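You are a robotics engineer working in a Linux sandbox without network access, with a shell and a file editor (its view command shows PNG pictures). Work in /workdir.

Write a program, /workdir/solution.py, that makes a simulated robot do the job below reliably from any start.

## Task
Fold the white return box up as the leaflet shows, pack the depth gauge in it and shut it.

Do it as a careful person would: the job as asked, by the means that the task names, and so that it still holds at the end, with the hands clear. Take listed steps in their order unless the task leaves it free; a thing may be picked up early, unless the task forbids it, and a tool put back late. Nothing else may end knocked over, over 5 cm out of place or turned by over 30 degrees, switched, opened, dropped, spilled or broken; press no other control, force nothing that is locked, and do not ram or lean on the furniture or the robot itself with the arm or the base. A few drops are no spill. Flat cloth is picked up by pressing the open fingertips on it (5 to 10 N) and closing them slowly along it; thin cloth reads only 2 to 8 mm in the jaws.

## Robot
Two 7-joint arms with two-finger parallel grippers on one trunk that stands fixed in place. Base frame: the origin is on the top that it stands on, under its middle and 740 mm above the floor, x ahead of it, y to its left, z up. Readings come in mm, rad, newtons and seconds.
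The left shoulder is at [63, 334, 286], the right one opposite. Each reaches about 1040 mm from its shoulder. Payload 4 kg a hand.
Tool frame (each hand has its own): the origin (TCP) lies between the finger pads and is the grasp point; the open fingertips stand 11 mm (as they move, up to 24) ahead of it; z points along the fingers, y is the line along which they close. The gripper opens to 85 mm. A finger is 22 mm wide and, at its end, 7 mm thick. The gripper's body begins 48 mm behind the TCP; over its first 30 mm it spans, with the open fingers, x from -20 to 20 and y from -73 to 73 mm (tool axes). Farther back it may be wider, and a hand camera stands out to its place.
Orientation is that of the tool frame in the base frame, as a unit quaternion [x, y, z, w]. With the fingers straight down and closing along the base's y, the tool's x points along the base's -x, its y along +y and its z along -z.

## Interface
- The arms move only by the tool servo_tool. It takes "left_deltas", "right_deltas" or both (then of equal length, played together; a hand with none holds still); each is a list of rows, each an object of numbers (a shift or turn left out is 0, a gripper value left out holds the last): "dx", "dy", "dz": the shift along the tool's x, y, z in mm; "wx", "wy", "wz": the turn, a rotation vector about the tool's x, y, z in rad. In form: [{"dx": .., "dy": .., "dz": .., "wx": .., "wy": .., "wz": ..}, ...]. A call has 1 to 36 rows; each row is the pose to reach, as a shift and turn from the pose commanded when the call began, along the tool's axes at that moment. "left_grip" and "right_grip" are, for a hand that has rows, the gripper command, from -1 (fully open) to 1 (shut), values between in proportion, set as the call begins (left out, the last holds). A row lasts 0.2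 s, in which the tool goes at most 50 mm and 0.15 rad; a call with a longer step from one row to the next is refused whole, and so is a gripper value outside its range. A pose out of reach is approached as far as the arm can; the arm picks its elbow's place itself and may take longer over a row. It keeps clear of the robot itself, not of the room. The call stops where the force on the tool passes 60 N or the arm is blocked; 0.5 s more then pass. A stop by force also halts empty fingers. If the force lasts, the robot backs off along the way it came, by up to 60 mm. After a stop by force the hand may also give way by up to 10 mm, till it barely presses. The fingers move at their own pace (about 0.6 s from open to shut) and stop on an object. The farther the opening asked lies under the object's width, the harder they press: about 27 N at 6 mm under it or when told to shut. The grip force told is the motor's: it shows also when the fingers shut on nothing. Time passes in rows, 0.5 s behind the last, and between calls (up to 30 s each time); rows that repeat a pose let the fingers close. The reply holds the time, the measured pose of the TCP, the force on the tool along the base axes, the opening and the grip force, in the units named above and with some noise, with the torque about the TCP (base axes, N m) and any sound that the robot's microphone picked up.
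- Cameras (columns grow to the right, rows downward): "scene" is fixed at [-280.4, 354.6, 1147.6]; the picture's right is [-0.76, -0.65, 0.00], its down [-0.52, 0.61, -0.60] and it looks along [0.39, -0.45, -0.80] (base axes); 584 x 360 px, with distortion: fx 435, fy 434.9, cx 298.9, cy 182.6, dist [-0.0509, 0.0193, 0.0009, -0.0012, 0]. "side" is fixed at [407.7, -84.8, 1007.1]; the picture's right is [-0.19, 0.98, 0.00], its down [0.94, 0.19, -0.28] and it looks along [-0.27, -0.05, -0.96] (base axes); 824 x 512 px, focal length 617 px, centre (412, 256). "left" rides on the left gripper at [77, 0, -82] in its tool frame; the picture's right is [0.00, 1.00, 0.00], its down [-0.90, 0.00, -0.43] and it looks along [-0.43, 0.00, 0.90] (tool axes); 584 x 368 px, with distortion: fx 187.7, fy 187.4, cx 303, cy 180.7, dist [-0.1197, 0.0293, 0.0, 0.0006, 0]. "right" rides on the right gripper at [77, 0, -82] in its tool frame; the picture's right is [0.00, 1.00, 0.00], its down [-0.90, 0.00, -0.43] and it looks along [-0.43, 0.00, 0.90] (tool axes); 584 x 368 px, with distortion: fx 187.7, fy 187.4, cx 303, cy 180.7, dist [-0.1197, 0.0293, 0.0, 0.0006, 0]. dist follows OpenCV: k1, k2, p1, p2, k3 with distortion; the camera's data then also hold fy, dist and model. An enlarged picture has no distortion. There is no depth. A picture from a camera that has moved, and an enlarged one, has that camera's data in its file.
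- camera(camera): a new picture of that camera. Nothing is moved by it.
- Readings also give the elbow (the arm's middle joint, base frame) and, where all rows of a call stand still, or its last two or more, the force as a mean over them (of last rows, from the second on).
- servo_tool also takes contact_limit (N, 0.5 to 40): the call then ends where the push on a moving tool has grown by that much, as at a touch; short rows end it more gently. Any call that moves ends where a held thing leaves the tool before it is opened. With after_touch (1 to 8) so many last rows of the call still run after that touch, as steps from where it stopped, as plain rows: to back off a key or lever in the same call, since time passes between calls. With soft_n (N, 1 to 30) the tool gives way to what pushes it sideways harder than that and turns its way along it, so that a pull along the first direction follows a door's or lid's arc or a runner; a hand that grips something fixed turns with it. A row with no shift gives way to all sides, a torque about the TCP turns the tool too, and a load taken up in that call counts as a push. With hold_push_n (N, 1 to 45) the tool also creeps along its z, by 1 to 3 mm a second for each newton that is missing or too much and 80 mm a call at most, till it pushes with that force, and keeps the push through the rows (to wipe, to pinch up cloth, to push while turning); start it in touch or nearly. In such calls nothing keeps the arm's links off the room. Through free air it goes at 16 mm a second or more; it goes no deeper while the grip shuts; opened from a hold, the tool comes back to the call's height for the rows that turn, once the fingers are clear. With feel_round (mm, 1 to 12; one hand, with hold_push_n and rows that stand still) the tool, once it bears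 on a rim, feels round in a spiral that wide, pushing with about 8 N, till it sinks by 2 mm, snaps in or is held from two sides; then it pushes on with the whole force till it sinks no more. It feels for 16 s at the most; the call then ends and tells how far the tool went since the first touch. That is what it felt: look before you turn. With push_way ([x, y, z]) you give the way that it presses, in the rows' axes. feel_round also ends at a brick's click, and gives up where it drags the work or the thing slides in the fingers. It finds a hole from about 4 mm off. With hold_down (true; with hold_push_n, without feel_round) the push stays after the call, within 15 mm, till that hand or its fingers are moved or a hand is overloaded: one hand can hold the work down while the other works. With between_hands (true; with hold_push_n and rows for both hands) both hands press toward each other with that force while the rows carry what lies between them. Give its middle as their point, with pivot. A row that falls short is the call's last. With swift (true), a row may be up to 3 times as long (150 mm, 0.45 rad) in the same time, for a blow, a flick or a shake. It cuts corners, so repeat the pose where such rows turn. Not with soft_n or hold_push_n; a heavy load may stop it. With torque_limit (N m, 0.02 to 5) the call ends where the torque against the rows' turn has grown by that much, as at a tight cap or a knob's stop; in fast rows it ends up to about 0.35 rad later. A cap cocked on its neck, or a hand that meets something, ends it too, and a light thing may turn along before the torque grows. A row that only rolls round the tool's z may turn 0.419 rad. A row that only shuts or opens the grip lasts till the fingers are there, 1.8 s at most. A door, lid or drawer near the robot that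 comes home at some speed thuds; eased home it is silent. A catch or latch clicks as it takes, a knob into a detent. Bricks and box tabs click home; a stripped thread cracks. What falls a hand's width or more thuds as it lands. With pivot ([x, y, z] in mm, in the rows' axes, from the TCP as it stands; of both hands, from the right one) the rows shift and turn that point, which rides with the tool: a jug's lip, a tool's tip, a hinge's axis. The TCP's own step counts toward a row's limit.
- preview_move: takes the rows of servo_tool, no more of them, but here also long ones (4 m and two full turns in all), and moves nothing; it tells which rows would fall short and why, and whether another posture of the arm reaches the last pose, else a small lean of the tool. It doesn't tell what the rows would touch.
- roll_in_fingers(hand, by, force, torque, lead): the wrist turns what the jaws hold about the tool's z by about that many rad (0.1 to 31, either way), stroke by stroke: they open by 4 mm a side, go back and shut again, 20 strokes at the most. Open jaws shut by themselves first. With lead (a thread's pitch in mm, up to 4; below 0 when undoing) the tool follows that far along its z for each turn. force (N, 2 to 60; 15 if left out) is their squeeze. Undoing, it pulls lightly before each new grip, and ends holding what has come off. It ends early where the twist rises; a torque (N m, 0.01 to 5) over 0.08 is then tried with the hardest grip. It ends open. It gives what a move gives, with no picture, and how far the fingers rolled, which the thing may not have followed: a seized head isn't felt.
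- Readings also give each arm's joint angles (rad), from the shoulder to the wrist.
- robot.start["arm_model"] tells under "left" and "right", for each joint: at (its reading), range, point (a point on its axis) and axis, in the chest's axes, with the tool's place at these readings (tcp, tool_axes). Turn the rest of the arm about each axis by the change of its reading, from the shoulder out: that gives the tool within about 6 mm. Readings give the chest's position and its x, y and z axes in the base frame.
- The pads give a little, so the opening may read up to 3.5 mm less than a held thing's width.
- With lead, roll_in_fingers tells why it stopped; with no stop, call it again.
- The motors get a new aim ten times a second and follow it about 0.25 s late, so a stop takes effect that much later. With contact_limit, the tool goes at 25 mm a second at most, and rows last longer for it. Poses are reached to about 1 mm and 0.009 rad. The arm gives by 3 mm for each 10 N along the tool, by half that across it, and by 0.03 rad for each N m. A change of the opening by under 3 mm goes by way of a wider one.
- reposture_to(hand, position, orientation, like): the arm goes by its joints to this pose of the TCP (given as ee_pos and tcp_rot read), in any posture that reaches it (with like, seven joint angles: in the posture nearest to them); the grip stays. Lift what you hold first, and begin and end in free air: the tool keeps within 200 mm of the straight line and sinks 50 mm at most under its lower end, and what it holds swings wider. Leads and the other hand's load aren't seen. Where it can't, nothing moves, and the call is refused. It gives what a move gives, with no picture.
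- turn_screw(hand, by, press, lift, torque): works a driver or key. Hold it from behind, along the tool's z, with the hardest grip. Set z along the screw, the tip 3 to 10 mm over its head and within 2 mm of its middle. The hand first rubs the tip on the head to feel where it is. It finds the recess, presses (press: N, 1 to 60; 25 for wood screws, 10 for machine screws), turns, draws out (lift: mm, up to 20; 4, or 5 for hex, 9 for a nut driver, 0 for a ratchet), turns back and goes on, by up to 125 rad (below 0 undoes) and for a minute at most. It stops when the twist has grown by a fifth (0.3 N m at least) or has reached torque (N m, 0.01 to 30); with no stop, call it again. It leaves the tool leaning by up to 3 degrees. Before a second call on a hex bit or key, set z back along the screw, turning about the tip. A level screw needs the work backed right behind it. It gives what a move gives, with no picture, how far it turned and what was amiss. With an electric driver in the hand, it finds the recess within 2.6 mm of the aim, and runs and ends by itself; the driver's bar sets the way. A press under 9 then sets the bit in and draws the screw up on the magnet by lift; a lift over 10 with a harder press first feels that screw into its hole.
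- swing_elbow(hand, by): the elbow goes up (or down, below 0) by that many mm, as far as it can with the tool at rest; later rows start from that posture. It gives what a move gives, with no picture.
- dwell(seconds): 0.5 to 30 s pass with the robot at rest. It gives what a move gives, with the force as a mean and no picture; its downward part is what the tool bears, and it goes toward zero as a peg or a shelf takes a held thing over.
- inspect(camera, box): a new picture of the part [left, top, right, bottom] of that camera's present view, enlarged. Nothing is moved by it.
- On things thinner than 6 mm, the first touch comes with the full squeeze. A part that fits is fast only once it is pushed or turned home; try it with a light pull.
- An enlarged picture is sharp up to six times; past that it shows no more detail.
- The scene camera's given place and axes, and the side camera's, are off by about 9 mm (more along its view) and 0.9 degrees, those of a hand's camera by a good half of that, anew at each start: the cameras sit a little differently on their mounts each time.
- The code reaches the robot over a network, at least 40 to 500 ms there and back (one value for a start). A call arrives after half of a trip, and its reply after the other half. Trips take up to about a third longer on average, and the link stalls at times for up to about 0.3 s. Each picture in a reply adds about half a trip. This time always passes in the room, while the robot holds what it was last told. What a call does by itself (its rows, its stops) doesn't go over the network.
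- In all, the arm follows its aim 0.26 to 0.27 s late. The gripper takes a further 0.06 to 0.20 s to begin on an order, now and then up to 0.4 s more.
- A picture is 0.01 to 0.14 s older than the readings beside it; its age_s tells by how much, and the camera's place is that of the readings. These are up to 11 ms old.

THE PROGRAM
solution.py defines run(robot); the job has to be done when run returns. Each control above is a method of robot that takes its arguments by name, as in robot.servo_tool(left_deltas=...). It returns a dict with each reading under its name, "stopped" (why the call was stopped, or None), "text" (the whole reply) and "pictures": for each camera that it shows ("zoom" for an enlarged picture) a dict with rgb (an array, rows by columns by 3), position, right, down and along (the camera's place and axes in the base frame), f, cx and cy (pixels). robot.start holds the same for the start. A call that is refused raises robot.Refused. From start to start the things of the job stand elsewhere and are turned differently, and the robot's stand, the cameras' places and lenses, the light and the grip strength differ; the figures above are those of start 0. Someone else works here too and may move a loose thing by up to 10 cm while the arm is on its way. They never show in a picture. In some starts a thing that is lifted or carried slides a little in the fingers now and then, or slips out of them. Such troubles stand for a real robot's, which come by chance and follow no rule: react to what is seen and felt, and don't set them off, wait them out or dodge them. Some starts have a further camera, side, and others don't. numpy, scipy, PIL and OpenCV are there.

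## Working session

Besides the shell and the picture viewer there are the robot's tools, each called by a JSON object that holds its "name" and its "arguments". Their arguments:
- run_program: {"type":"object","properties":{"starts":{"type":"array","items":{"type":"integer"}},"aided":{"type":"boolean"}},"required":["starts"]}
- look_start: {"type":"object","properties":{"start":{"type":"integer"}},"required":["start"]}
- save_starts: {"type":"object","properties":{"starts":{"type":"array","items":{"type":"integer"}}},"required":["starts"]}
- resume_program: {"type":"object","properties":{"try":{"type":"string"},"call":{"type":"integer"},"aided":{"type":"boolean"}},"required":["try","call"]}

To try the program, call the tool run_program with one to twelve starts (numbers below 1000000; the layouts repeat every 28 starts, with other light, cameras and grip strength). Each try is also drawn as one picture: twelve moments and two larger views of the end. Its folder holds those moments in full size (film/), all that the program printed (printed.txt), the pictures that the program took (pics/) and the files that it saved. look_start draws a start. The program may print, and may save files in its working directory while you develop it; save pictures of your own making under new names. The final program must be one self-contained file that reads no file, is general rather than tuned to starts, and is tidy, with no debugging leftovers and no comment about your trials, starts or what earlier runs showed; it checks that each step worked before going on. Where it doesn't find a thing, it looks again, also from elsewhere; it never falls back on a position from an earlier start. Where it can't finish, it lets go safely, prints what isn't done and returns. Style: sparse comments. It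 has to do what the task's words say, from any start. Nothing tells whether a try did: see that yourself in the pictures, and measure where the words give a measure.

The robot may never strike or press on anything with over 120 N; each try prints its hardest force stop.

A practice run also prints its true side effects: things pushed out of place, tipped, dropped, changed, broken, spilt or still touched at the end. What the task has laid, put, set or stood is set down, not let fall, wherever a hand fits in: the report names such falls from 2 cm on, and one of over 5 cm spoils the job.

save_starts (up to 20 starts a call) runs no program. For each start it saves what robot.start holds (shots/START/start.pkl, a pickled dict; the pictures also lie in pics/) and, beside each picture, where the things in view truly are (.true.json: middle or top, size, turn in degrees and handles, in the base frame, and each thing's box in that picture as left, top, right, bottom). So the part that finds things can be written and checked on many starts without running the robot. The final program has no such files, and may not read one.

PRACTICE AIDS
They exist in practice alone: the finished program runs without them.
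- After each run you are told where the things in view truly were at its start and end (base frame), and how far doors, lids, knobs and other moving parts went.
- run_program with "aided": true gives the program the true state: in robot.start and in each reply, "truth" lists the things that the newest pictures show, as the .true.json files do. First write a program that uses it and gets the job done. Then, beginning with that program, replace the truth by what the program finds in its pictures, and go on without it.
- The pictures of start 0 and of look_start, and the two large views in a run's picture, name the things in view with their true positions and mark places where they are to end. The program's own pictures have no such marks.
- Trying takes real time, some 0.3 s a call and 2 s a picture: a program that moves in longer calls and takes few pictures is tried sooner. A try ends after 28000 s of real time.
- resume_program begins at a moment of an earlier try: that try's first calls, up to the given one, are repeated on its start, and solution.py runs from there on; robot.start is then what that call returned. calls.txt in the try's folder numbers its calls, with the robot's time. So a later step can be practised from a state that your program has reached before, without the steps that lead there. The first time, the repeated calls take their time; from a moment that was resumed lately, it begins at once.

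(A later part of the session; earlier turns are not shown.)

{"name": "run_program", "arguments": {"starts": [183,190,193,194,191,177,180,185,186,181,171,195]}}

```text
start 183: the program ran to its end; ended at 1626 s after 665 calls; force stops 0; side effects: none; picture: runs/083_start183/film.png
truly, at the start (base frame, mm): white return box middle [89.0, -168.0, 2.0], turned 177.0 degrees; depth gauge middle [59.0, 173.0, 10.0], turned 70.0 degrees; white return box inside top [88.0, -170.0, 3.0], turned 177.0 degrees; white return box left front ear middle [193.0, -91.0, 2.0], turned to -0.0 degrees (shut 90.0, open 0.0); white return box left side middle [190.0, -173.0, 2.0], turned to 0.0 degrees (shut 90.0, open 0.0); white return box left back ear middle [186.0, -253.0, 2.0], turned to 0.0 degrees (shut 90.0, open 0.0); white return box left lid wing middle [173.0, -332.0, 2.0], turned to 0.0 degrees (shut 90.0, open 0.0)
truly, at the end (base frame, mm): white return box middle [157.0, -64.0, 2.0], turned 9.0 degrees; depth gauge middle [158.0, -66.0, 13.0], turned 9.0 degrees; white return box inside top [157.0, -62.0, 3.0], turned 9.0 degrees; white return box lid middle [156.0, -60.0, 38.0], turned to 91.6 degrees (shut 90.0, open 0.0); white return box wall top middle [166.0, -122.0, 41.0], turned to 88.7 degrees (shut 90.0, open 0.0); white return box back wall middle [148.0, -3.0, 21.0], turned to 90.6 degrees (shut 90.0, open 0.0); white return box lid flap middle [165.0, -115.0, 21.0], turned to 88.8 degrees (shut 90.0, open 0.0); white return box inner wall middle [165.0, -118.0, 22.0], turned to 90.2 degrees (shut 90.0, open 0.0); white return box front wall middle [166.0, -125.0, 21.0], turned to 89.2 degrees (shut 90.0, open 0.0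); white return box right lid wing middle [233.0, -50.0, 24.0], turned to 87.1 degrees (shut 90.0, open 0.0); white return box left lid wing middle [80.0, -73.0, 24.0], turned to 87.0 degrees (shut 90.0, open 0.0); white return box right back ear middle [207.0, 3.0, 21.0], turned to 90.0 degrees (shut 90.0, open 0.0); white return box left back ear middle [89.0, -16.0, 21.0], turned to 90.0 degrees (shut 90.0, open 0.0); white return box right side middle [238.0, -52.0, 21.0], turned to 89.5 degrees (shut 90.0, open 0.0); white return box left side middle [76.0, -77.0, 21.0], turned to 89.3 degrees (shut 90.0, open 0.0); white return box left front ear middle [109.0, -131.0, 21.0], turned to 89.5 degrees (shut 90.0, open 0.0)
truly, parts that move: white return box left front ear turns from 90 (shut) to 0 (open) degrees: -0 at the start, -32.6 to 149.4 on the way, 89.5 at the end; white return box left side turns from 90 (shut) to 0 (open) degrees: 0 at the start, 0 to 148.1 on the way, 89.3 at the end; white return box left back ear turns from 90 (shut) to 0 (open) degrees: 0 at the start, -32.5 to 151.1 on the way, 90 at the end; white return box left lid wing turns from 90 (shut) to 0 (open) degrees: 0 at the start, 0 to 112.8 on the way, 87 at the end; white return box back wall turns from 90 (shut) to 0 (open) degrees: -0 at the start, -0.2 to 90.7 on the way, 90.6 at the end; white return box right side turns from 90 (shut) to 0 (open) degrees: 0 at the start, -0.1 to 158.4 on the way, 89.5 at the end; white return box front wall turns from 90 (shut) to 0 (open) degrees: -0 at the start, -0 to 90.6 on the way, 89.2 at the end; white return box right back ear turns from 90 (shut) to 0 (open) degrees: 0 at the start, -70.2 to 148.9 on the way, 90 at the end
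The box is folded, packed and shut.

start 190: the program ran to its end; ended at 1742 s after 667 calls; force stops 0; side effects: none; picture: runs/083_start190/film.png
truly, at the start (base frame, mm): white return box middle [93.0, -181.0, 2.0], turned 158.0 degrees; depth gauge middle [150.0, 147.0, 10.0], turned -38.0 degrees; white return box inside top [93.0, -183.0, 3.0], turned 158.0 degrees
truly, at the end (base frame, mm): white return box middle [176.0, -87.0, 2.0], turned 9.0 degrees; depth gauge middle [174.0, -92.0, 13.0], turned 17.0 degrees; white return box inside top [176.0, -86.0, 3.0], turned 9.0 degrees; white return box lid middle [175.0, -83.0, 38.0], turned to 92.1 degrees (shut 90.0, open 0.0); white return box wall top middle [185.0, -145.0, 41.0], turned to 85.3 degrees (shut 90.0, open 0.0); white return box back wall middle [167.0, -27.0, 21.0], turned to 90.6 degrees (shut 90.0, open 0.0); white return box inner wall middle [184.0, -142.0, 22.0], turned to 93.6 degrees (shut 90.0, open 0.0); white return box lid flap middle [184.0, -138.0, 20.0], turned to 88.2 degrees (shut 90.0, open 0.0); white return box front wall middle [185.0, -149.0, 21.0], turned to 89.2 degrees (shut 90.0, open 0.0); white return box right lid wing middle [252.0, -73.0, 24.0], turned to 87.1 degrees (shut 90.0, open 0.0); white return box left lid wing middle [99.0, -96.0, 24.0], turned to 87.1 degrees (shut 90.0, open 0.0); white return box right back ear middle [226.0, -21.0, 21.0], turned to 89.9 degrees (shut 90.0, open 0.0); white return box left back ear middle [109.0, -39.0, 21.0], turned to 90.0 degrees (shut 90.0, open 0.0); white return box right side middle [257.0, -75.0, 21.0], turned to 89.7 degrees (shut 90.0, open 0.0); white return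 box left side middle [95.0, -99.0, 21.0], turned to 89.5 degrees (shut 90.0, open 0.0); white return box right front ear middle [241.0, -137.0, 21.0], turned to 89.5 degrees (shut 90.0, open 0.0)
truly, parts that move: white return box left front ear turns from 90 (shut) to 0 (open) degrees: -0 at the start, -65.7 to 150.1 on the way, 89.5 at the end; white return box left side turns from 90 (shut) to 0 (open) degrees: 0 at the start, 0 to 157.3 on the way, 89.5 at the end; white return box left back ear turns from 90 (shut) to 0 (open) degrees: 0 at the start, -65.6 to 155 on the way, 90 at the end; white return box front wall turns from 90 (shut) to 0 (open) degrees: -0 at the start, -0.1 to 90.7 on the way, 89.2 at the end; white return box wall top turns from 90 (shut) to 0 (open) degrees: -0 at the start, -0 to 136 on the way, 85.3 at the end; white return box inner wall turns from 90 (shut) to 0 (open) degrees: 0 at the start, 0 to 110.8 on the way, 93.6 at the end; white return box left lid wing turns from 90 (shut) to 0 (open) degrees: 0 at the start, -0.1 to 117.9 on the way, 87.1 at the end; white return box back wall turns from 90 (shut) to 0 (open) degrees: -0 at the start, -0.2 to 90.8 on the way, 90.6 at the end
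The box is folded, packed and shut.

start 193: the program ran to its end; ended at 1488 s after 664 calls; force stops 0; side effects: none; picture: runs/083_start193/film.png
truly, at the start (base frame, mm): white return box middle [182.0, -85.0, 2.0], turned 111.0 degrees; depth gauge middle [187.0, 115.0, 10.0], turned 28.0 degrees; white return box inside top [180.0, -86.0, 3.0], turned 111.0 degrees; white return box inner wall middle [300.0, -39.0, 2.0], turned to -0.0 degrees (shut 90.0, open 0.0); white return box wall top middle [279.0, -47.0, 2.0], turned to -0.0 degrees (shut 90.0, open 0.0); white return box front wall middle [257.0, -56.0, 2.0], turned to -0.0 degrees (shut 90.0, open 0.0); white return box right front ear middle [222.0, 39.0, 2.0], turned to -0.0 degrees (shut 90.0, open 0.0); white return box left front ear middle [295.0, -149.0, 2.0], turned to -0.0 degrees (shut 90.0, open 0.0); white return box left side middle [219.0, -180.0, 2.0], turned to 0.0 degrees (shut 90.0, open 0.0); white return box right side middle [145.0, 9.0, 2.0], turned to 0.0 degrees (shut 90.0, open 0.0); white return box left back ear middle [144.0, -209.0, 2.0], turned to 0.0 degrees (shut 90.0, open 0.0)
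truly, at the end (base frame, mm): white return box middle [238.0, 38.0, 2.0], turned -20.0 degrees; depth gauge middle [236.0, 32.0, 13.0], turned 160.0 degrees; white return box inside top [239.0, 39.0, 3.0], turned -20.0 degrees; white return box lid middle [240.0, 42.0, 37.0], turned to 92.6 degrees (shut 90.0, open 0.0); white return box wall top middle [218.0, -17.0, 41.0], turned to 85.4 degrees (shut 90.0, open 0.0); white return box inner wall middle [219.0, -13.0, 22.0], turned to 93.5 degrees (shut 90.0, open 0.0); white return box back wall middle [259.0, 95.0, 21.0], turned to 90.6 degrees (shut 90.0, open 0.0); white return box lid flap middle [220.0, -10.0, 19.0], turned to 87.7 degrees (shut 90.0, open 0.0); white return box front wall middle [217.0, -20.0, 21.0], turned to 89.2 degrees (shut 90.0, open 0.0); white return box left lid wing middle [166.0, 68.0, 23.0], turned to 87.1 degrees (shut 90.0, open 0.0); white return box left back ear middle [203.0, 113.0, 21.0], turned to 90.0 degrees (shut 90.0, open 0.0); white return box right back ear middle [314.0, 72.0, 21.0], turned to 90.0 degrees (shut 90.0, open 0.0); white return box left side middle [162.0, 66.0, 21.0], turned to 89.5 degrees (shut 90.0, open 0.0); white return box right side middle [315.0, 9.0, 21.0], turned to 89.3 degrees (shut 90.0, open 0.0); white return box left front ear middle [164.0, 3.0, 21.0], turned to 89.5 degrees (shut 90.0, open 0.0); white return box right front ear middle [272.0, -37.0, 21.0], turned to 89.5 degrees (shut 90.0, open 0.0)
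truly, parts that move: white return box inner wall turns from 90 (shut) to 0 (open) degrees: -0 at the start, -0 to 106.9 on the way, 93.5 at the end; white return box wall top turns from 90 (shut) to 0 (open) degrees: -0 at the start, -0 to 137.3 on the way, 85.4 at the end; white return box front wall turns from 90 (shut) to 0 (open) degrees: -0 at the start, -0 to 90.8 on the way, 89.2 at the end; white return box right front ear turns from 90 (shut) to 0 (open) degrees: -0 at the start, -69.5 to 147.6 on the way, 89.5 at the end; white return box left front ear turns from 90 (shut) to 0 (open) degrees: -0 at the start, -72.1 to 149.3 on the way, 89.5 at the end; white return box left side turns from 90 (shut) to 0 (open) degrees: 0 at the start, 0 to 158.9 on the way, 89.5 at the end; white return box right side turns from 90 (shut) to 0 (open) degrees: 0 at the start, -0.1 to 158.2 on the way, 89.3 at the end; white return box left back ear turns from 90 (shut) to 0 (open) degrees: 0 at the start, -72 to 150 on the way, 90 at the end
The box is folded, packed and shut.

start 194: the program ran to its end; ended at 1903 s after 768 calls; force stops 0; side effects: none; picture: runs/083_start194/film.png
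truly, at the start (base frame, mm): white return box middle [151.0, -144.0, 2.0], turned 144.0 degrees; depth gauge middle [171.0, 101.0, 10.0], turned 114.0 degrees; white return box inside top [150.0, -145.0, 3.0], turned 144.0 degrees; white return box inner wall middle [225.0, -41.0, 2.0], turned to 0.0 degrees (shut 90.0, open 0.0); white return box left front ear middle [281.0, -135.0, 2.0], turned to -0.0 degrees (shut 90.0, open 0.0); white return box wall top middle [212.0, -59.0, 2.0], turned to -0.0 degrees (shut 90.0, open 0.0); white return box front wall middle [198.0, -78.0, 2.0], turned to -0.0 degrees (shut 90.0, open 0.0); white return box left side middle [233.0, -203.0, 2.0], turned to 0.0 degrees (shut 90.0, open 0.0); white return box right front ear middle [117.0, -18.0, 2.0], turned to -0.0 degrees (shut 90.0, open 0.0); white return box left back ear middle [186.0, -268.0, 2.0], turned to 0.0 degrees (shut 90.0, open 0.0); white return box right side middle [69.0, -85.0, 2.0], turned to 0.0 degrees (shut 90.0, open 0.0); white return box left lid wing middle [132.0, -327.0, 2.0], turned to 0.0 degrees (shut 90.0, open 0.0); white return box back wall middle [104.0, -210.0, 2.0], turned to -0.0 degrees (shut 90.0, open 0.0)
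truly, at the end (base frame, mm): white return box middle [175.0, 88.0, 2.0], turned 173.0 degrees; depth gauge middle [173.0, 86.0, 13.0], turned -9.0 degrees; white return box inside top [174.0, 86.0, 3.0], turned 173.0 degrees; white return box lid middle [174.0, 84.0, 38.0], turned to 92.2 degrees (shut 90.0, open 0.0); white return box wall top middle [182.0, 146.0, 41.0], turned to 87.1 degrees (shut 90.0, open 0.0); white return box back wall middle [167.0, 27.0, 21.0], turned to 90.6 degrees (shut 90.0, open 0.0); white return box inner wall middle [182.0, 142.0, 22.0], turned to 91.8 degrees (shut 90.0, open 0.0); white return box lid flap middle [181.0, 139.0, 20.0], turned to 88.1 degrees (shut 90.0, open 0.0); white return box front wall middle [183.0, 149.0, 21.0], turned to 89.2 degrees (shut 90.0, open 0.0); white return box left lid wing middle [251.0, 75.0, 23.0], turned to 87.1 degrees (shut 90.0, open 0.0); white return box right lid wing middle [97.0, 95.0, 23.0], turned to 87.1 degrees (shut 90.0, open 0.0); white return box left back ear middle [226.0, 23.0, 21.0], turned to 90.0 degrees (shut 90.0, open 0.0); white return box right back ear middle [108.0, 38.0, 21.0], turned to 90.0 degrees (shut 90.0, open 0.0); white return box left side middle [256.0, 78.0, 21.0], turned to 89.3 degrees (shut 90.0, open 0.0); white return box right side middle [93.0, 99.0, 21.0], turned to 89.3 degrees (shut 90.0, open 0.0); white return box left front ear middle [239.0, 139.0, 21.0], turned to 89.5 degrees (shut 90.0, open 0.0)
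truly, parts that move: white return box inner wall turns from 90 (shut) to 0 (open) degrees: 0 at the start, 0 to 107.5 on the way, 91.8 at the end; white return box left front ear turns from 90 (shut) to 0 (open) degrees: -0 at the start, -72.8 to 147.2 on the way, 89.5 at the end; white return box wall top turns from 90 (shut) to 0 (open) degrees: -0 at the start, -0 to 141.3 on the way, 87.1 at the end; white return box front wall turns from 90 (shut) to 0 (open) degrees: -0 at the start, -0 to 90.9 on the way, 89.2 at the end; white return box left side turns from 90 (shut) to 0 (open) degrees: 0 at the start, 0 to 159.1 on the way, 89.3 at the end; white return box right front ear turns from 90 (shut) to 0 (open) degrees: -0 at the start, -72.1 to 153.3 on the way, 89.5 at the end; white return box left back ear turns from 90 (shut) to 0 (open) degrees: 0 at the start, -72.7 to 151.6 on the way, 90 at the end; white return box right side turns from 90 (shut) to 0 (open) degrees: 0 at the start, -0.1 to 158.9 on the way, 89.3 at the end
left side: the gauge has slid in the fingers and touches the table
crease of the top: the gauge has slid in the fingers and touches the table
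crease of the flap: stopped in row 7 (right hand): the force on the tool changed by as much as was asked; the commanded pose now lies on the row's line, as far along as the tool got
depth gauge: the gauge has slid in the fingers and touches the table
The box is folded, packed and shut.

start 191: the program ran to its end; ended at 1059 s after 481 calls; force stops 0; side effects: none; picture: runs/083_start191/film.png
truly, at the start (base frame, mm): white return box middle [172.0, -115.0, 2.0], turned 113.0 degrees; depth gauge middle [68.0, 121.0, 10.0], turned 154.0 degrees; white return box inside top [171.0, -116.0, 3.0], turned 113.0 degrees; white return box inner wall middle [289.0, -66.0, 2.0], turned to 0.0 degrees (shut 90.0, open 0.0); white return box left front ear middle [287.0, -176.0, 2.0], turned to -0.0 degrees (shut 90.0, open 0.0); white return box wall top middle [268.0, -75.0, 2.0], turned to -0.0 degrees (shut 90.0, open 0.0); white return box left side middle [212.0, -208.0, 2.0], turned to 0.0 degrees (shut 90.0, open 0.0); white return box front wall middle [247.0, -84.0, 2.0], turned to -0.0 degrees (shut 90.0, open 0.0)
truly, at the end (base frame, mm): white return box middle [256.0, 38.0, 2.0], turned -21.0 degrees; depth gauge middle [249.0, 36.0, 13.0], turned 160.0 degrees; white return box inside top [256.0, 40.0, 3.0], turned -21.0 degrees; white return box lid middle [257.0, 42.0, 39.0], turned to 90.9 degrees (shut 90.0, open 0.0); white return box wall top middle [235.0, -17.0, 41.0], turned to 82.0 degrees (shut 90.0, open 0.0); white return box lid flap middle [238.0, -10.0, 22.0], turned to 89.4 degrees (shut 90.0, open 0.0); white return box back wall middle [277.0, 96.0, 21.0], turned to 90.6 degrees (shut 90.0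, open 0.0); white return box inner wall middle [237.0, -13.0, 22.0], turned to 96.8 degrees (shut 90.0, open 0.0); white return box right lid wing middle [329.0, 13.0, 25.0], turned to 87.0 degrees (shut 90.0, open 0.0); white return box front wall middle [234.0, -20.0, 21.0], turned to 89.3 degrees (shut 90.0, open 0.0); white return box left lid wing middle [184.0, 68.0, 25.0], turned to 87.0 degrees (shut 90.0, open 0.0); white return box right back ear middle [332.0, 72.0, 21.0], turned to 90.0 degrees (shut 90.0, open 0.0); white return box left back ear middle [221.0, 114.0, 21.0], turned to 90.0 degrees (shut 90.0, open 0.0); white return box right side middle [332.0, 9.0, 21.0], turned to 89.1 degrees (shut 90.0, open 0.0); white return box left side middle [179.0, 67.0, 21.0], turned to 89.1 degrees (shut 90.0, open 0.0); white return box right front ear middle [289.0, -37.0, 21.0], turned to 89.5 degrees (shut 90.0, open 0.0)
truly, parts that move: white return box inner wall turns from 90 (shut) to 0 (open) degrees: 0 at the start, -0.6 to 107.8 on the way, 96.8 at the end; white return box left front ear turns from 90 (shut) to 0 (open) degrees: -0 at the start, -68.6 to 150.2 on the way, 89.5 at the end; white return box wall top turns from 90 (shut) to 0 (open) degrees: -0 at the start, -0 to 138.2 on the way, 82 at the end; white return box left side turns from 90 (shut) to 0 (open) degrees: 0 at the start, -0.1 to 158.3 on the way, 89.1 at the end; white return box front wall turns from 90 (shut) to 0 (open) degrees: -0 at the start, -0.1 to 90.7 on the way, 89.3 at the end; white return box left back ear turns from 90 (shut) to 0 (open) degrees: 0 at the start, -68.6 to 150.1 on the way, 90 at the end; white return box back wall turns from 90 (shut) to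 0 (open) degrees: -0 at the start, -0.3 to 90.7 on the way, 90.6 at the end; white return box right front ear turns from 90 (shut) to 0 (open) degrees: -0 at the start, -69.9 to 149.9 on the way, 89.5 at the end
right side: the gauge has been moved
The box is folded, packed and shut.

start 177: the program ran to its end; ended at 1112 s after 505 calls; force stops 0; side effects: none; picture: runs/083_start177/film.png
truly, at the start (base frame, mm): white return box middle [170.0, -157.0, 2.0], turned 54.0 degrees; depth gauge middle [199.0, 141.0, 10.0], turned -130.0 degrees; white return box inside top [169.0, -156.0, 3.0], turned 54.0 degrees; white return box right front ear middle [296.0, -124.0, 2.0], turned to -0.0 degrees (shut 90.0, open 0.0); white return box right side middle [229.0, -75.0, 2.0], turned to 0.0 degrees (shut 90.0, open 0.0); white return box right back ear middle [164.0, -28.0, 2.0], turned to 0.0 degrees (shut 90.0, open 0.0); white return box front wall middle [236.0, -205.0, 2.0], turned to -0.0 degrees (shut 90.0, open 0.0); white return box wall top middle [254.0, -218.0, 2.0], turned to -0.0 degrees (shut 90.0, open 0.0); white return box inner wall middle [273.0, -231.0, 2.0], turned to 0.0 degrees (shut 90.0, open 0.0); white return box right lid wing middle [94.0, 10.0, 2.0], turned to 0.0 degrees (shut 90.0, open 0.0); white return box back wall middle [104.0, -110.0, 2.0], turned to -0.0 degrees (shut 90.0, open 0.0)
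truly, at the end (base frame, mm): white return box middle [260.0, 35.0, 2.0], turned -22.0 degrees; depth gauge middle [259.0, 34.0, 13.0], turned -21.0 degrees; white return box inside top [261.0, 37.0, 3.0], turned -22.0 degrees; white return box lid middle [262.0, 40.0, 37.0], turned to 92.8 degrees (shut 90.0, open 0.0); white return box wall top middle [238.0, -19.0, 41.0], turned to 84.8 degrees (shut 90.0, open 0.0); white return box inner wall middle [240.0, -15.0, 22.0], turned to 94.1 degrees (shut 90.0, open 0.0); white return box back wall middle [283.0, 92.0, 21.0], turned to 90.6 degrees (shut 90.0, open 0.0); white return box front wall middle [237.0, -22.0, 21.0], turned to 89.2 degrees (shut 90.0, open 0.0); white return box right lid wing middle [333.0, 9.0, 23.0], turned to 87.1 degrees (shut 90.0, open 0.0); white return box left lid wing middle [189.0, 67.0, 23.0], turned to 87.1 degrees (shut 90.0, open 0.0); white return box right side middle [336.0, 5.0, 21.0], turned to 89.4 degrees (shut 90.0, open 0.0); white return box right back ear middle [337.0, 68.0, 21.0], turned to 90.0 degrees (shut 90.0, open 0.0); white return box right front ear middle [292.0, -40.0, 21.0], turned to 89.5 degrees (shut 90.0, open 0.0); white return box left side middle [184.0, 66.0, 21.0], turned to 89.4 degrees (shut 90.0, open 0.0); white return box left back ear middle [226.0, 111.0, 21.0], turned to 90.0 degrees (shut 90.0, open 0.0); white return box left front ear middle [185.0, 2.0, 21.0], turned to 89.5 degrees (shut 90.0, open 0.0)
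truly, parts that move: white return box right front ear turns from 90 (shut) to 0 (open) degrees: -0 at the start, -71.4 to 150.5 on the way, 89.5 at the end; white return box right side turns from 90 (shut) to 0 (open) degrees: 0 at the start, 0 to 158.8 on the way, 89.4 at the end; white return box right back ear turns from 90 (shut) to 0 (open) degrees: 0 at the start, -71.4 to 152.2 on the way, 90 at the end; white return box front wall turns from 90 (shut) to 0 (open) degrees: -0 at the start, -0.1 to 90.7 on the way, 89.2 at the end; white return box wall top turns from 90 (shut) to 0 (open) degrees: -0 at the start, -0 to 140.6 on the way, 84.8 at the end; white return box inner wall turns from 90 (shut) to 0 (open) degrees: 0 at the start, 0 to 110.6 on the way, 94.1 at the end; white return box right lid wing turns from 90 (shut) to 0 (open) degrees: 0 at the start, -0.1 to 115.2 on the way, 87.1 at the end; white return box back wall turns from 90 (shut) to 0 (open) degrees: -0 at the start, -0.2 to 90.7 on the way, 90.6 at the end
The box is folded, packed and shut.

start 180: the program ran to its end; ended at 1209 s after 535 calls; force stops 0; side effects: none; picture: runs/083_start180/film.png
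truly, at the start (base frame, mm): white return box middle [175.0, -203.0, 2.0], turned 171.0 degrees; depth gauge middle [207.0, 17.0, 10.0], turned -107.0 degrees; white return box inside top [175.0, -204.0, 3.0], turned 171.0 degrees; white return box left front ear middle [288.0, -137.0, 2.0], turned to -0.0 degrees (shut 90.0, open 0.0); white return box inner wall middle [195.0, -78.0, 2.0], turned to 0.0 degrees (shut 90.0, open 0.0); white return box wall top middle [192.0, -100.0, 2.0], turned to -0.0 degrees (shut 90.0, open 0.0); white return box front wall middle [188.0, -122.0, 2.0], turned to -0.0 degrees (shut 90.0, open 0.0); white return box left side middle [275.0, -219.0, 2.0], turned to 0.0 degrees (shut 90.0, open 0.0); white return box left back ear middle [262.0, -298.0, 2.0], turned to 0.0 degrees (shut 90.0, open 0.0); white return box right front ear middle [89.0, -105.0, 2.0], turned to -0.0 degrees (shut 90.0, open 0.0); white return box left lid wing middle [240.0, -375.0, 2.0], turned to 0.0 degrees (shut 90.0, open 0.0); white return box back wall middle [162.0, -283.0, 2.0], turned to -0.0 degrees (shut 90.0, open 0.0); white return box right side middle [75.0, -187.0, 2.0], turned to 0.0 degrees (shut 90.0, open 0.0); white return box lid flap middle [139.0, -429.0, 2.0], turned to 0.0 degrees (shut 90.0, open 0.0); white return box lid middle [150.0, -358.0, 2.0], turned to -0.0 degrees (shut 90.0, open 0.0)
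truly, at the end (base frame, mm): white return box middle [257.0, 34.0, 2.0], turned -20.0 degrees; depth gauge middle [255.0, 32.0, 13.0], turned 159.0 degrees; white return box inside top [257.0, 35.0, 3.0], turned -20.0 degrees; white return box lid middle [258.0, 38.0, 40.0], turned to 90.1 degrees (shut 90.0, open 0.0); white return box wall top middle [237.0, -21.0, 41.0], turned to 82.4 degrees (shut 90.0, open 0.0); white return box lid flap middle [239.0, -15.0, 24.0], turned to 90.2 degrees (shut 90.0, open 0.0); white return box back wall middle [278.0, 91.0, 21.0], turned to 90.6 degrees (shut 90.0, open 0.0); white return box inner wall middle [238.0, -17.0, 22.0], turned to 96.4 degrees (shut 90.0, open 0.0); white return box right lid wing middle [331.0, 9.0, 26.0], turned to 86.9 degrees (shut 90.0, open 0.0); white return box left lid wing middle [185.0, 63.0, 26.0], turned to 86.9 degrees (shut 90.0, open 0.0); white return box front wall middle [236.0, -24.0, 21.0], turned to 89.3 degrees (shut 90.0, open 0.0); white return box left back ear middle [221.0, 109.0, 21.0], turned to 90.0 degrees (shut 90.0, open 0.0); white return box right side middle [334.0, 6.0, 21.0], turned to 88.9 degrees (shut 90.0, open 0.0); white return box left side middle [180.0, 62.0, 21.0], turned to 88.9 degrees (shut 90.0, open 0.0); white return box right front ear middle [291.0, -41.0, 21.0], turned to 89.5 degrees (shut 90.0, open 0.0); white return box left front ear middle [183.0, -1.0, 21.0], turned to 89.5 degrees (shut 90.0, open 0.0)
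truly, parts that move: white return box left front ear turns from 90 (shut) to 0 (open) degrees: -0 at the start, -64.4 to 151.3 on the way, 89.5 at the end; white return box inner wall turns from 90 (shut) to 0 (open) degrees: 0 at the start, -0.7 to 110.8 on the way, 96.4 at the end; white return box wall top turns from 90 (shut) to 0 (open) degrees: -0 at the start, -0 to 138.3 on the way, 82.4 at the end; white return box front wall turns from 90 (shut) to 0 (open) degrees: -0 at the start, -0.1 to 90.7 on the way, 89.3 at the end; white return box left side turns from 90 (shut) to 0 (open) degrees: 0 at the start, -0.2 to 157 on the way, 88.9 at the end; white return box left back ear turns from 90 (shut) to 0 (open) degrees: 0 at the start, -64.3 to 150.5 on the way, 90 at the end; white return box right front ear turns from 90 (shut) to 0 (open) degrees: -0 at the start, -53.8 to 147.8 on the way, 89.5 at the end; white return box left lid wing turns from 90 (shut) to 0 (open) degrees: 0 at the start, 0 to 111.5 on the way, 86.9 at the end
The box is folded, packed and shut.

start 185: the program ran to its end; ended at 1260 s after 520 calls; force stops 0; side effects: none; picture: runs/083_start185/film.png
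truly, at the start (base frame, mm): white return box middle [173.0, -65.0, 2.0], turned 143.0 degrees; depth gauge middle [131.0, 129.0, 10.0], turned 55.0 degrees; white return box inside top [172.0, -66.0, 3.0], turned 143.0 degrees; white return box inner wall middle [250.0, 36.0, 2.0], turned to 0.0 degrees (shut 90.0, open 0.0); white return box left front ear middle [303.0, -60.0, 2.0], turned to -0.0 degrees (shut 90.0, open 0.0); white return box left side middle [254.0, -126.0, 2.0], turned to 0.0 degrees (shut 90.0, open 0.0); white return box wall top middle [236.0, 18.0, 2.0], turned to -0.0 degrees (shut 90.0, open 0.0); white return box front wall middle [222.0, 0.0, 2.0], turned to -0.0 degrees (shut 90.0, open 0.0); white return box left back ear middle [205.0, -190.0, 2.0], turned to 0.0 degrees (shut 90.0, open 0.0); white return box right front ear middle [143.0, 62.0, 2.0], turned to -0.0 degrees (shut 90.0, open 0.0)
truly, at the end (base frame, mm): white return box middle [258.0, 41.0, 2.0], turned -20.0 degrees; depth gauge middle [257.0, 39.0, 13.0], turned -20.0 degrees; white return box inside top [258.0, 42.0, 3.0], turned -20.0 degrees; white return box lid middle [259.0, 45.0, 38.0], turned to 92.1 degrees (shut 90.0, open 0.0); white return box wall top middle [238.0, -14.0, 41.0], turned to 85.2 degrees (shut 90.0, open 0.0); white return box back wall middle [279.0, 98.0, 21.0], turned to 90.6 degrees (shut 90.0, open 0.0); white return box inner wall middle [239.0, -11.0, 22.0], turned to 93.8 degrees (shut 90.0, open 0.0); white return box lid flap middle [240.0, -8.0, 20.0], turned to 88.2 degrees (shut 90.0, open 0.0); white return box front wall middle [237.0, -18.0, 21.0], turned to 89.2 degrees (shut 90.0, open 0.0); white return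 box right lid wing middle [332.0, 16.0, 24.0], turned to 87.0 degrees (shut 90.0, open 0.0); white return box left lid wing middle [186.0, 70.0, 24.0], turned to 87.0 degrees (shut 90.0, open 0.0); white return box right back ear middle [334.0, 75.0, 21.0], turned to 90.0 degrees (shut 90.0, open 0.0); white return box right side middle [335.0, 12.0, 21.0], turned to 89.3 degrees (shut 90.0, open 0.0); white return box left back ear middle [222.0, 116.0, 21.0], turned to 90.0 degrees (shut 90.0, open 0.0); white return box left side middle [181.0, 69.0, 21.0], turned to 89.3 degrees (shut 90.0, open 0.0); white return box right front ear middle [292.0, -34.0, 21.0], turned to 89.5 degrees (shut 90.0, open 0.0)
truly, parts that move: white return box inner wall turns from 90 (shut) to 0 (open) degrees: 0 at the start, 0 to 107.4 on the way, 93.8 at the end; white return box left front ear turns from 90 (shut) to 0 (open) degrees: -0 at the start, -69.1 to 152.6 on the way, 89.5 at the end; white return box left side turns from 90 (shut) to 0 (open) degrees: 0 at the start, 0 to 158.1 on the way, 89.3 at the end; white return box wall top turns from 90 (shut) to 0 (open) degrees: -0 at the start, -0.1 to 140.4 on the way, 85.2 at the end; white return box front wall turns from 90 (shut) to 0 (open) degrees: -0 at the start, -0 to 90.8 on the way, 89.2 at the end; white return box left back ear turns from 90 (shut) to 0 (open) degrees: 0 at the start, -69.1 to 145.4 on the way, 90 at the end; white return box right front ear turns from 90 (shut) to 0 (open) degrees: -0 at the start, -48.9 to 152.9 on the way, 89.5 at the end; white return box left lid wing turns from 90 (shut) to 0 (open) degrees: 0 at the start, 0 to 116.6 on the way, 87 at the end
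The box is folded, packed and shut.

start 186: the program ran to its end; ended at 1151 s after 530 calls; force stops 0; side effects: none; picture: runs/083_start186/film.png
truly, at the start (base frame, mm): white return box middle [214.0, -99.0, 2.0], turned 86.0 degrees; depth gauge middle [235.0, 80.0, 10.0], turned -135.0 degrees; white return box inside top [212.0, -99.0, 3.0], turned 86.0 degrees; white return box left front ear middle [289.0, -206.0, 2.0], turned to -0.0 degrees (shut 90.0, open 0.0); white return box inner wall middle [340.0, -108.0, 2.0], turned to -0.0 degrees (shut 90.0, open 0.0); white return box wall top middle [318.0, -107.0, 2.0], turned to -0.0 degrees (shut 90.0, open 0.0); white return box right front ear middle [303.0, -5.0, 2.0], turned to -0.0 degrees (shut 90.0, open 0.0); white return box front wall middle [295.0, -105.0, 2.0], turned to -0.0 degrees (shut 90.0, open 0.0); white return box left side middle [206.0, -200.0, 2.0], turned to 0.0 degrees (shut 90.0, open 0.0); white return box right side middle [221.0, 2.0, 2.0], turned to 0.0 degrees (shut 90.0, open 0.0)
truly, at the end (base frame, mm): white return box middle [254.0, 34.0, 2.0], turned -21.0 degrees; depth gauge middle [246.0, 32.0, 13.0], turned 159.0 degrees; white return box inside top [255.0, 36.0, 3.0], turned -21.0 degrees; white return box lid middle [256.0, 38.0, 38.0], turned to 92.2 degrees (shut 90.0, open 0.0); white return box wall top middle [233.0, -20.0, 41.0], turned to 86.4 degrees (shut 90.0, open 0.0); white return box back wall middle [277.0, 91.0, 21.0], turned to 90.6 degrees (shut 90.0, open 0.0); white return box inner wall middle [235.0, -17.0, 22.0], turned to 92.5 degrees (shut 90.0, open 0.0); white return box lid flap middle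 [236.0, -14.0, 20.0], turned to 88.2 degrees (shut 90.0, open 0.0); white return box front wall middle [232.0, -23.0, 21.0], turned to 89.2 degrees (shut 90.0, open 0.0); white return box right lid wing middle [328.0, 9.0, 23.0], turned to 87.0 degrees (shut 90.0, open 0.0); white return box left lid wing middle [183.0, 65.0, 23.0], turned to 87.0 degrees (shut 90.0, open 0.0); white return box right back ear middle [331.0, 67.0, 21.0], turned to 90.0 degrees (shut 90.0, open 0.0); white return box right side middle [331.0, 5.0, 21.0], turned to 89.3 degrees (shut 90.0, open 0.0); white return box right front ear middle [287.0, -41.0, 21.0], turned to 89.5 degrees (shut 90.0, open 0.0); white return box left back ear middle [220.0, 110.0, 21.0], turned to 90.0 degrees (shut 90.0, open 0.0); white return box left side middle [178.0, 64.0, 21.0], turned to 89.3 degrees (shut 90.0, open 0.0)
truly, parts that move: white return box left front ear turns from 90 (shut) to 0 (open) degrees: -0 at the start, -50.9 to 151.3 on the way, 89.5 at the end; white return box inner wall turns from 90 (shut) to 0 (open) degrees: -0 at the start, -0 to 108.2 on the way, 92.5 at the end; white return box wall top turns from 90 (shut) to 0 (open) degrees: -0 at the start, -0 to 138 on the way, 86.4 at the end; white return box right front ear turns from 90 (shut) to 0 (open) degrees: -0 at the start, -69.2 to 145.4 on the way, 89.5 at the end; white return box front wall turns from 90 (shut) to 0 (open) degrees: -0 at the start, -0.1 to 90.9 on the way, 89.2 at the end; white return box left side turns from 90 (shut) to 0 (open) degrees: 0 at the start, -0.1 to 153.2 on the way, 89.3 at the end; white return box right side turns from 90 (shut) to 0 (open) degrees: 0 at the start, -0.1 to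 158.1 on the way, 89.3 at the end; white return box left back ear turns from 90 (shut) to 0 (open) degrees: 0 at the start, -50.9 to 147.5 on the way, 90 at the end
right side: the gauge is not in the fingers
left side: the gauge has slid in the fingers and touches the table
left side: the gauge lay too near the box
The box is folded, packed and shut.

start 181: the program ran to its end; ended at 1000 s after 465 calls; force stops 0; side effects: none; picture: runs/083_start181/film.png
truly, at the start (base frame, mm): white return box middle [214.0, -122.0, 2.0], turned 78.0 degrees; depth gauge middle [177.0, 107.0, 10.0], turned 15.0 degrees; white return box inside top [212.0, -121.0, 3.0], turned 78.0 degrees; white return box left front ear middle [273.0, -237.0, 2.0], turned to -0.0 degrees (shut 90.0, open 0.0); white return box right front ear middle [315.0, -40.0, 2.0], turned to -0.0 degrees (shut 90.0, open 0.0); white return box inner wall middle [338.0, -148.0, 2.0], turned to -0.0 degrees (shut 90.0, open 0.0); white return box wall top middle [316.0, -143.0, 2.0], turned to -0.0 degrees (shut 90.0, open 0.0); white return box front wall middle [293.0, -139.0, 2.0], turned to -0.0 degrees (shut 90.0, open 0.0); white return box left side middle [193.0, -220.0, 2.0], turned to 0.0 degrees (shut 90.0, open 0.0); white return box right side middle [235.0, -23.0, 2.0], turned to 0.0 degrees (shut 90.0, open 0.0)
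truly, at the end (base frame, mm): white return box middle [252.0, 36.0, 2.0], turned -20.0 degrees; depth gauge middle [248.0, 33.0, 13.0], turned -20.0 degrees; white return box inside top [253.0, 37.0, 3.0], turned -20.0 degrees; white return box lid middle [254.0, 40.0, 39.0], turned to 91.4 degrees (shut 90.0, open 0.0); white return box wall top middle [232.0, -19.0, 41.0], turned to 83.9 degrees (shut 90.0, open 0.0); white return box back wall middle [274.0, 93.0, 21.0], turned to 90.6 degrees (shut 90.0, open 0.0); white return box lid flap middle [234.0, -13.0, 21.0], turned to 89.0 degrees (shut 90.0, open 0.0); white return box inner wall middle [233.0, -16.0, 22.0], turned to 95.0 degrees (shut 90.0, open 0.0); white return box right lid wing middle [326.0, 11.0, 24.0], turned to 87.0 degrees (shut 90.0, open 0.0); white return box front wall middle [231.0, -22.0, 21.0], turned to 89.2 degrees (shut 90.0, open 0.0); white return box left lid wing middle [180.0, 65.0, 24.0], turned to 87.0 degrees (shut 90.0, open 0.0); white return box right back ear middle [328.0, 69.0, 21.0], turned to 90.0 degrees (shut 90.0, open 0.0); white return box right side middle [329.0, 7.0, 21.0], turned to 89.1 degrees (shut 90.0, open 0.0); white return box left back ear middle [217.0, 111.0, 21.0], turned to 90.0 degrees (shut 90.0, open 0.0); white return box right front ear middle [286.0, -39.0, 21.0], turned to 89.5 degrees (shut 90.0, open 0.0); white return box left side middle [175.0, 64.0, 21.0], turned to 89.1 degrees (shut 90.0, open 0.0)
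truly, parts that move: white return box left front ear turns from 90 (shut) to 0 (open) degrees: -0 at the start, -72.6 to 151.3 on the way, 89.5 at the end; white return box right front ear turns from 90 (shut) to 0 (open) degrees: -0 at the start, -55.7 to 151.4 on the way, 89.5 at the end; white return box inner wall turns from 90 (shut) to 0 (open) degrees: -0 at the start, -0 to 109.2 on the way, 95 at the end; white return box wall top turns from 90 (shut) to 0 (open) degrees: -0 at the start, -0 to 143.8 on the way, 83.9 at the end; white return box front wall turns from 90 (shut) to 0 (open) degrees: -0 at the start, -0.1 to 90.7 on the way, 89.2 at the end; white return box left side turns from 90 (shut) to 0 (open) degrees: 0 at the start, 0 to 159 on the way, 89.1 at the end; white return box right side turns from 90 (shut) to 0 (open) degrees: 0 at the start, -0.1 to 154.4 on the way, 89.1 at the end; white return box left back ear turns from 90 (shut) to 0 (open) degrees: 0 at the start, -72.6 to 148.8 on the way, 90 at the end
The box is folded, packed and shut.

start 171: the program ran to its end; ended at 1133 s after 479 calls; force stops 0; side effects: none; picture: runs/083_start171/film.png
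truly, at the start (base frame, mm): white return box middle [154.0, -41.0, 2.0], turned -177.0 degrees; depth gauge middle [156.0, 148.0, 10.0], turned 3.0 degrees; white return box inside top [154.0, -42.0, 3.0], turned -177.0 degrees; white return box left back ear middle [258.0, -117.0, 2.0], turned to 0.0 degrees (shut 90.0, open 0.0); white return box left side middle [255.0, -36.0, 2.0], turned to 0.0 degrees (shut 90.0, open 0.0); white return box left lid wing middle [252.0, -196.0, 2.0], turned to 0.0 degrees (shut 90.0, open 0.0); white return box left front ear middle [251.0, 46.0, 2.0], turned to -0.0 degrees (shut 90.0, open 0.0); white return box back wall middle [157.0, -122.0, 2.0], turned to -0.0 degrees (shut 90.0, open 0.0)
truly, at the end (base frame, mm): white return box middle [254.0, 34.0, 2.0], turned -21.0 degrees; depth gauge middle [250.0, 34.0, 13.0], turned -21.0 degrees; white return box inside top [255.0, 36.0, 3.0], turned -21.0 degrees; white return box lid middle [256.0, 38.0, 38.0], turned to 92.0 degrees (shut 90.0, open 0.0); white return box wall top middle [233.0, -20.0, 41.0], turned to 83.2 degrees (shut 90.0, open 0.0); white return box back wall middle [277.0, 91.0, 21.0], turned to 90.6 degrees (shut 90.0, open 0.0); white return box inner wall middle [234.0, -17.0, 22.0], turned to 95.7 degrees (shut 90.0, open 0.0); white return box lid flap middle [236.0, -14.0, 20.0], turned to 88.3 degrees (shut 90.0, open 0.0); white return box front wall middle [232.0, -23.0, 21.0], turned to 89.3 degrees (shut 90.0, open 0.0); white return box right lid wing middle [328.0, 8.0, 24.0], turned to 87.0 degrees (shut 90.0, open 0.0); white return box left lid wing middle [183.0, 65.0, 24.0], turned to 87.0 degrees (shut 90.0, open 0.0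); white return box right back ear middle [331.0, 67.0, 21.0], turned to 90.0 degrees (shut 90.0, open 0.0); white return box left back ear middle [220.0, 110.0, 21.0], turned to 90.0 degrees (shut 90.0, open 0.0); white return box right side middle [330.0, 5.0, 21.0], turned to 89.3 degrees (shut 90.0, open 0.0); white return box left side middle [178.0, 64.0, 21.0], turned to 89.3 degrees (shut 90.0, open 0.0); white return box right front ear middle [287.0, -41.0, 21.0], turned to 89.5 degrees (shut 90.0, open 0.0)
truly, parts that move: white return box left back ear turns from 90 (shut) to 0 (open) degrees: 0 at the start, -71.7 to 152.3 on the way, 90 at the end; white return box left side turns from 90 (shut) to 0 (open) degrees: 0 at the start, -0.1 to 158.8 on the way, 89.3 at the end; white return box left lid wing turns from 90 (shut) to 0 (open) degrees: 0 at the start, -0.1 to 119.6 on the way, 87 at the end; white return box left front ear turns from 90 (shut) to 0 (open) degrees: -0 at the start, -71.8 to 151.4 on the way, 89.5 at the end; white return box back wall turns from 90 (shut) to 0 (open) degrees: -0 at the start, -0.3 to 90.7 on the way, 90.6 at the end; white return box lid turns from 90 (shut) to 0 (open) degrees: -0 at the start, -2 to 92 on the way, 92 at the end; white return box lid flap turns from 90 (shut) to 0 (open) degrees: 0 at the start, 0 to 126.6 on the way, 88.3 at the end; white return box inner wall turns from 90 (shut) to 0 (open) degrees: 0 at the start, 0 to 109.9 on the way, 95.7 at the end
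The box is folded, packed and shut.

start 195: the program ran to its end; ended at 1069 s after 498 calls; force stops 0; side effects: none; picture: runs/083_start195/film.png
truly, at the start (base frame, mm): white return box middle [241.0, -110.0, 2.0], turned 81.0 degrees; depth gauge middle [244.0, 254.0, 10.0], turned 22.0 degrees; white return box inside top [240.0, -110.0, 3.0], turned 81.0 degrees; white return box inner wall middle [366.0, -130.0, 2.0], turned to -0.0 degrees (shut 90.0, open 0.0); white return box wall top middle [344.0, -127.0, 2.0], turned to -0.0 degrees (shut 90.0, open 0.0); white return box front wall middle [322.0, -123.0, 2.0], turned to -0.0 degrees (shut 90.0, open 0.0); white return box left front ear middle [307.0, -223.0, 2.0], turned to -0.0 degrees (shut 90.0, open 0.0); white return box right front ear middle [339.0, -24.0, 2.0], turned to -0.0 degrees (shut 90.0, open 0.0); white return box left side middle [225.0, -210.0, 2.0], turned to 0.0 degrees (shut 90.0, open 0.0); white return box right side middle [257.0, -10.0, 2.0], turned to 0.0 degrees (shut 90.0, open 0.0); white return box back wall middle [161.0, -97.0, 2.0], turned to -0.0 degrees (shut 90.0, open 0.0); white return box left back ear middle [146.0, -197.0, 2.0], turned to 0.0 degrees (shut 90.0, open 0.0)
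truly, at the end (base frame, mm): white return box middle [203.0, -218.0, 2.0], turned -160.0 degrees; depth gauge middle [249.0, -648.0, 10.0], turned 90.0 degrees; white return box inside top [203.0, -220.0, 3.0], turned -160.0 degrees; white return box left back ear middle [283.0, -256.0, 23.0], turned to 78.8 degrees (shut 90.0, open 0.0); white return box right back ear middle [166.0, -297.0, 23.0], turned to 81.1 degrees (shut 90.0, open 0.0); white return box inner wall middle [179.0, -154.0, 47.0], turned to 72.3 degrees (shut 90.0, open 0.0); white return box back wall middle [231.0, -295.0, 2.0], turned to 0.4 degrees (shut 90.0, open 0.0); white return box left side middle [282.0, -190.0, 21.0], turned to 82.8 degrees (shut 90.0, open 0.0); white return box right side middle [124.0, -247.0, 21.0], turned to 83.6 degrees (shut 90.0, open 0.0); white return box wall top middle [174.0, -138.0, 36.0], turned to 30.9 degrees (shut 90.0, open 0.0); white return box left front ear middle [238.0, -140.0, 24.0], turned to 81.4 degrees (shut 90.0, open 0.0); white return box right front ear middle [126.0, -181.0, 23.0], turned to 82.0 degrees (shut 90.0, open 0.0); white return box front wall middle [178.0, -149.0, 17.0], turned to 52.3 degrees (shut 90.0, open 0.0); white return box lid middle [257.0, -366.0, 2.0], turned to -0.5 degrees (shut 90.0, open 0.0); white return box left lid wing middle [343.0, -337.0, 2.0], turned to 0.1 degrees (shut 90.0, open 0.0); white return box right lid wing middle [172.0, -400.0, 2.0], turned to 0.1 degrees (shut 90.0, open 0.0)
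truly, parts that move: white return box inner wall turns from 90 (shut) to 0 (open) degrees: -0 at the start, -0 to 133.3 on the way, 72.3 at the end; white return box wall top turns from 90 (shut) to 0 (open) degrees: -0 at the start, -0.1 to 138.6 on the way, 30.9 at the end; white return box front wall turns from 90 (shut) to 0 (open) degrees: -0 at the start, -0.1 to 90.8 on the way, 52.3 at the end; white return box left front ear turns from 90 (shut) to 0 (open) degrees: -0 at the start, -68.6 to 149.5 on the way, 81.4 at the end; white return box right front ear turns from 90 (shut) to 0 (open) degrees: -0 at the start, -73 to 150.6 on the way, 82 at the end; white return box left side turns from 90 (shut) to 0 (open) degrees: 0 at the start, -0.1 to 158.1 on the way, 82.8 at the end; white return box right side turns from 90 (shut) to 0 (open) degrees: 0 at the start, 0 to 159.1 on the way, 83.6 at the end; white return box back wall turns from 90 (shut) to 0 (open) degrees: -0 at the start, -0 to 3.7 on the way, 0.4 at the end
Stopped: dev abort. Not done: inner wall, crease of the left wing, crease of the right wing, crease of the flap, lid off the table, back wall, depth gauge, wings, flap and lid.
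```

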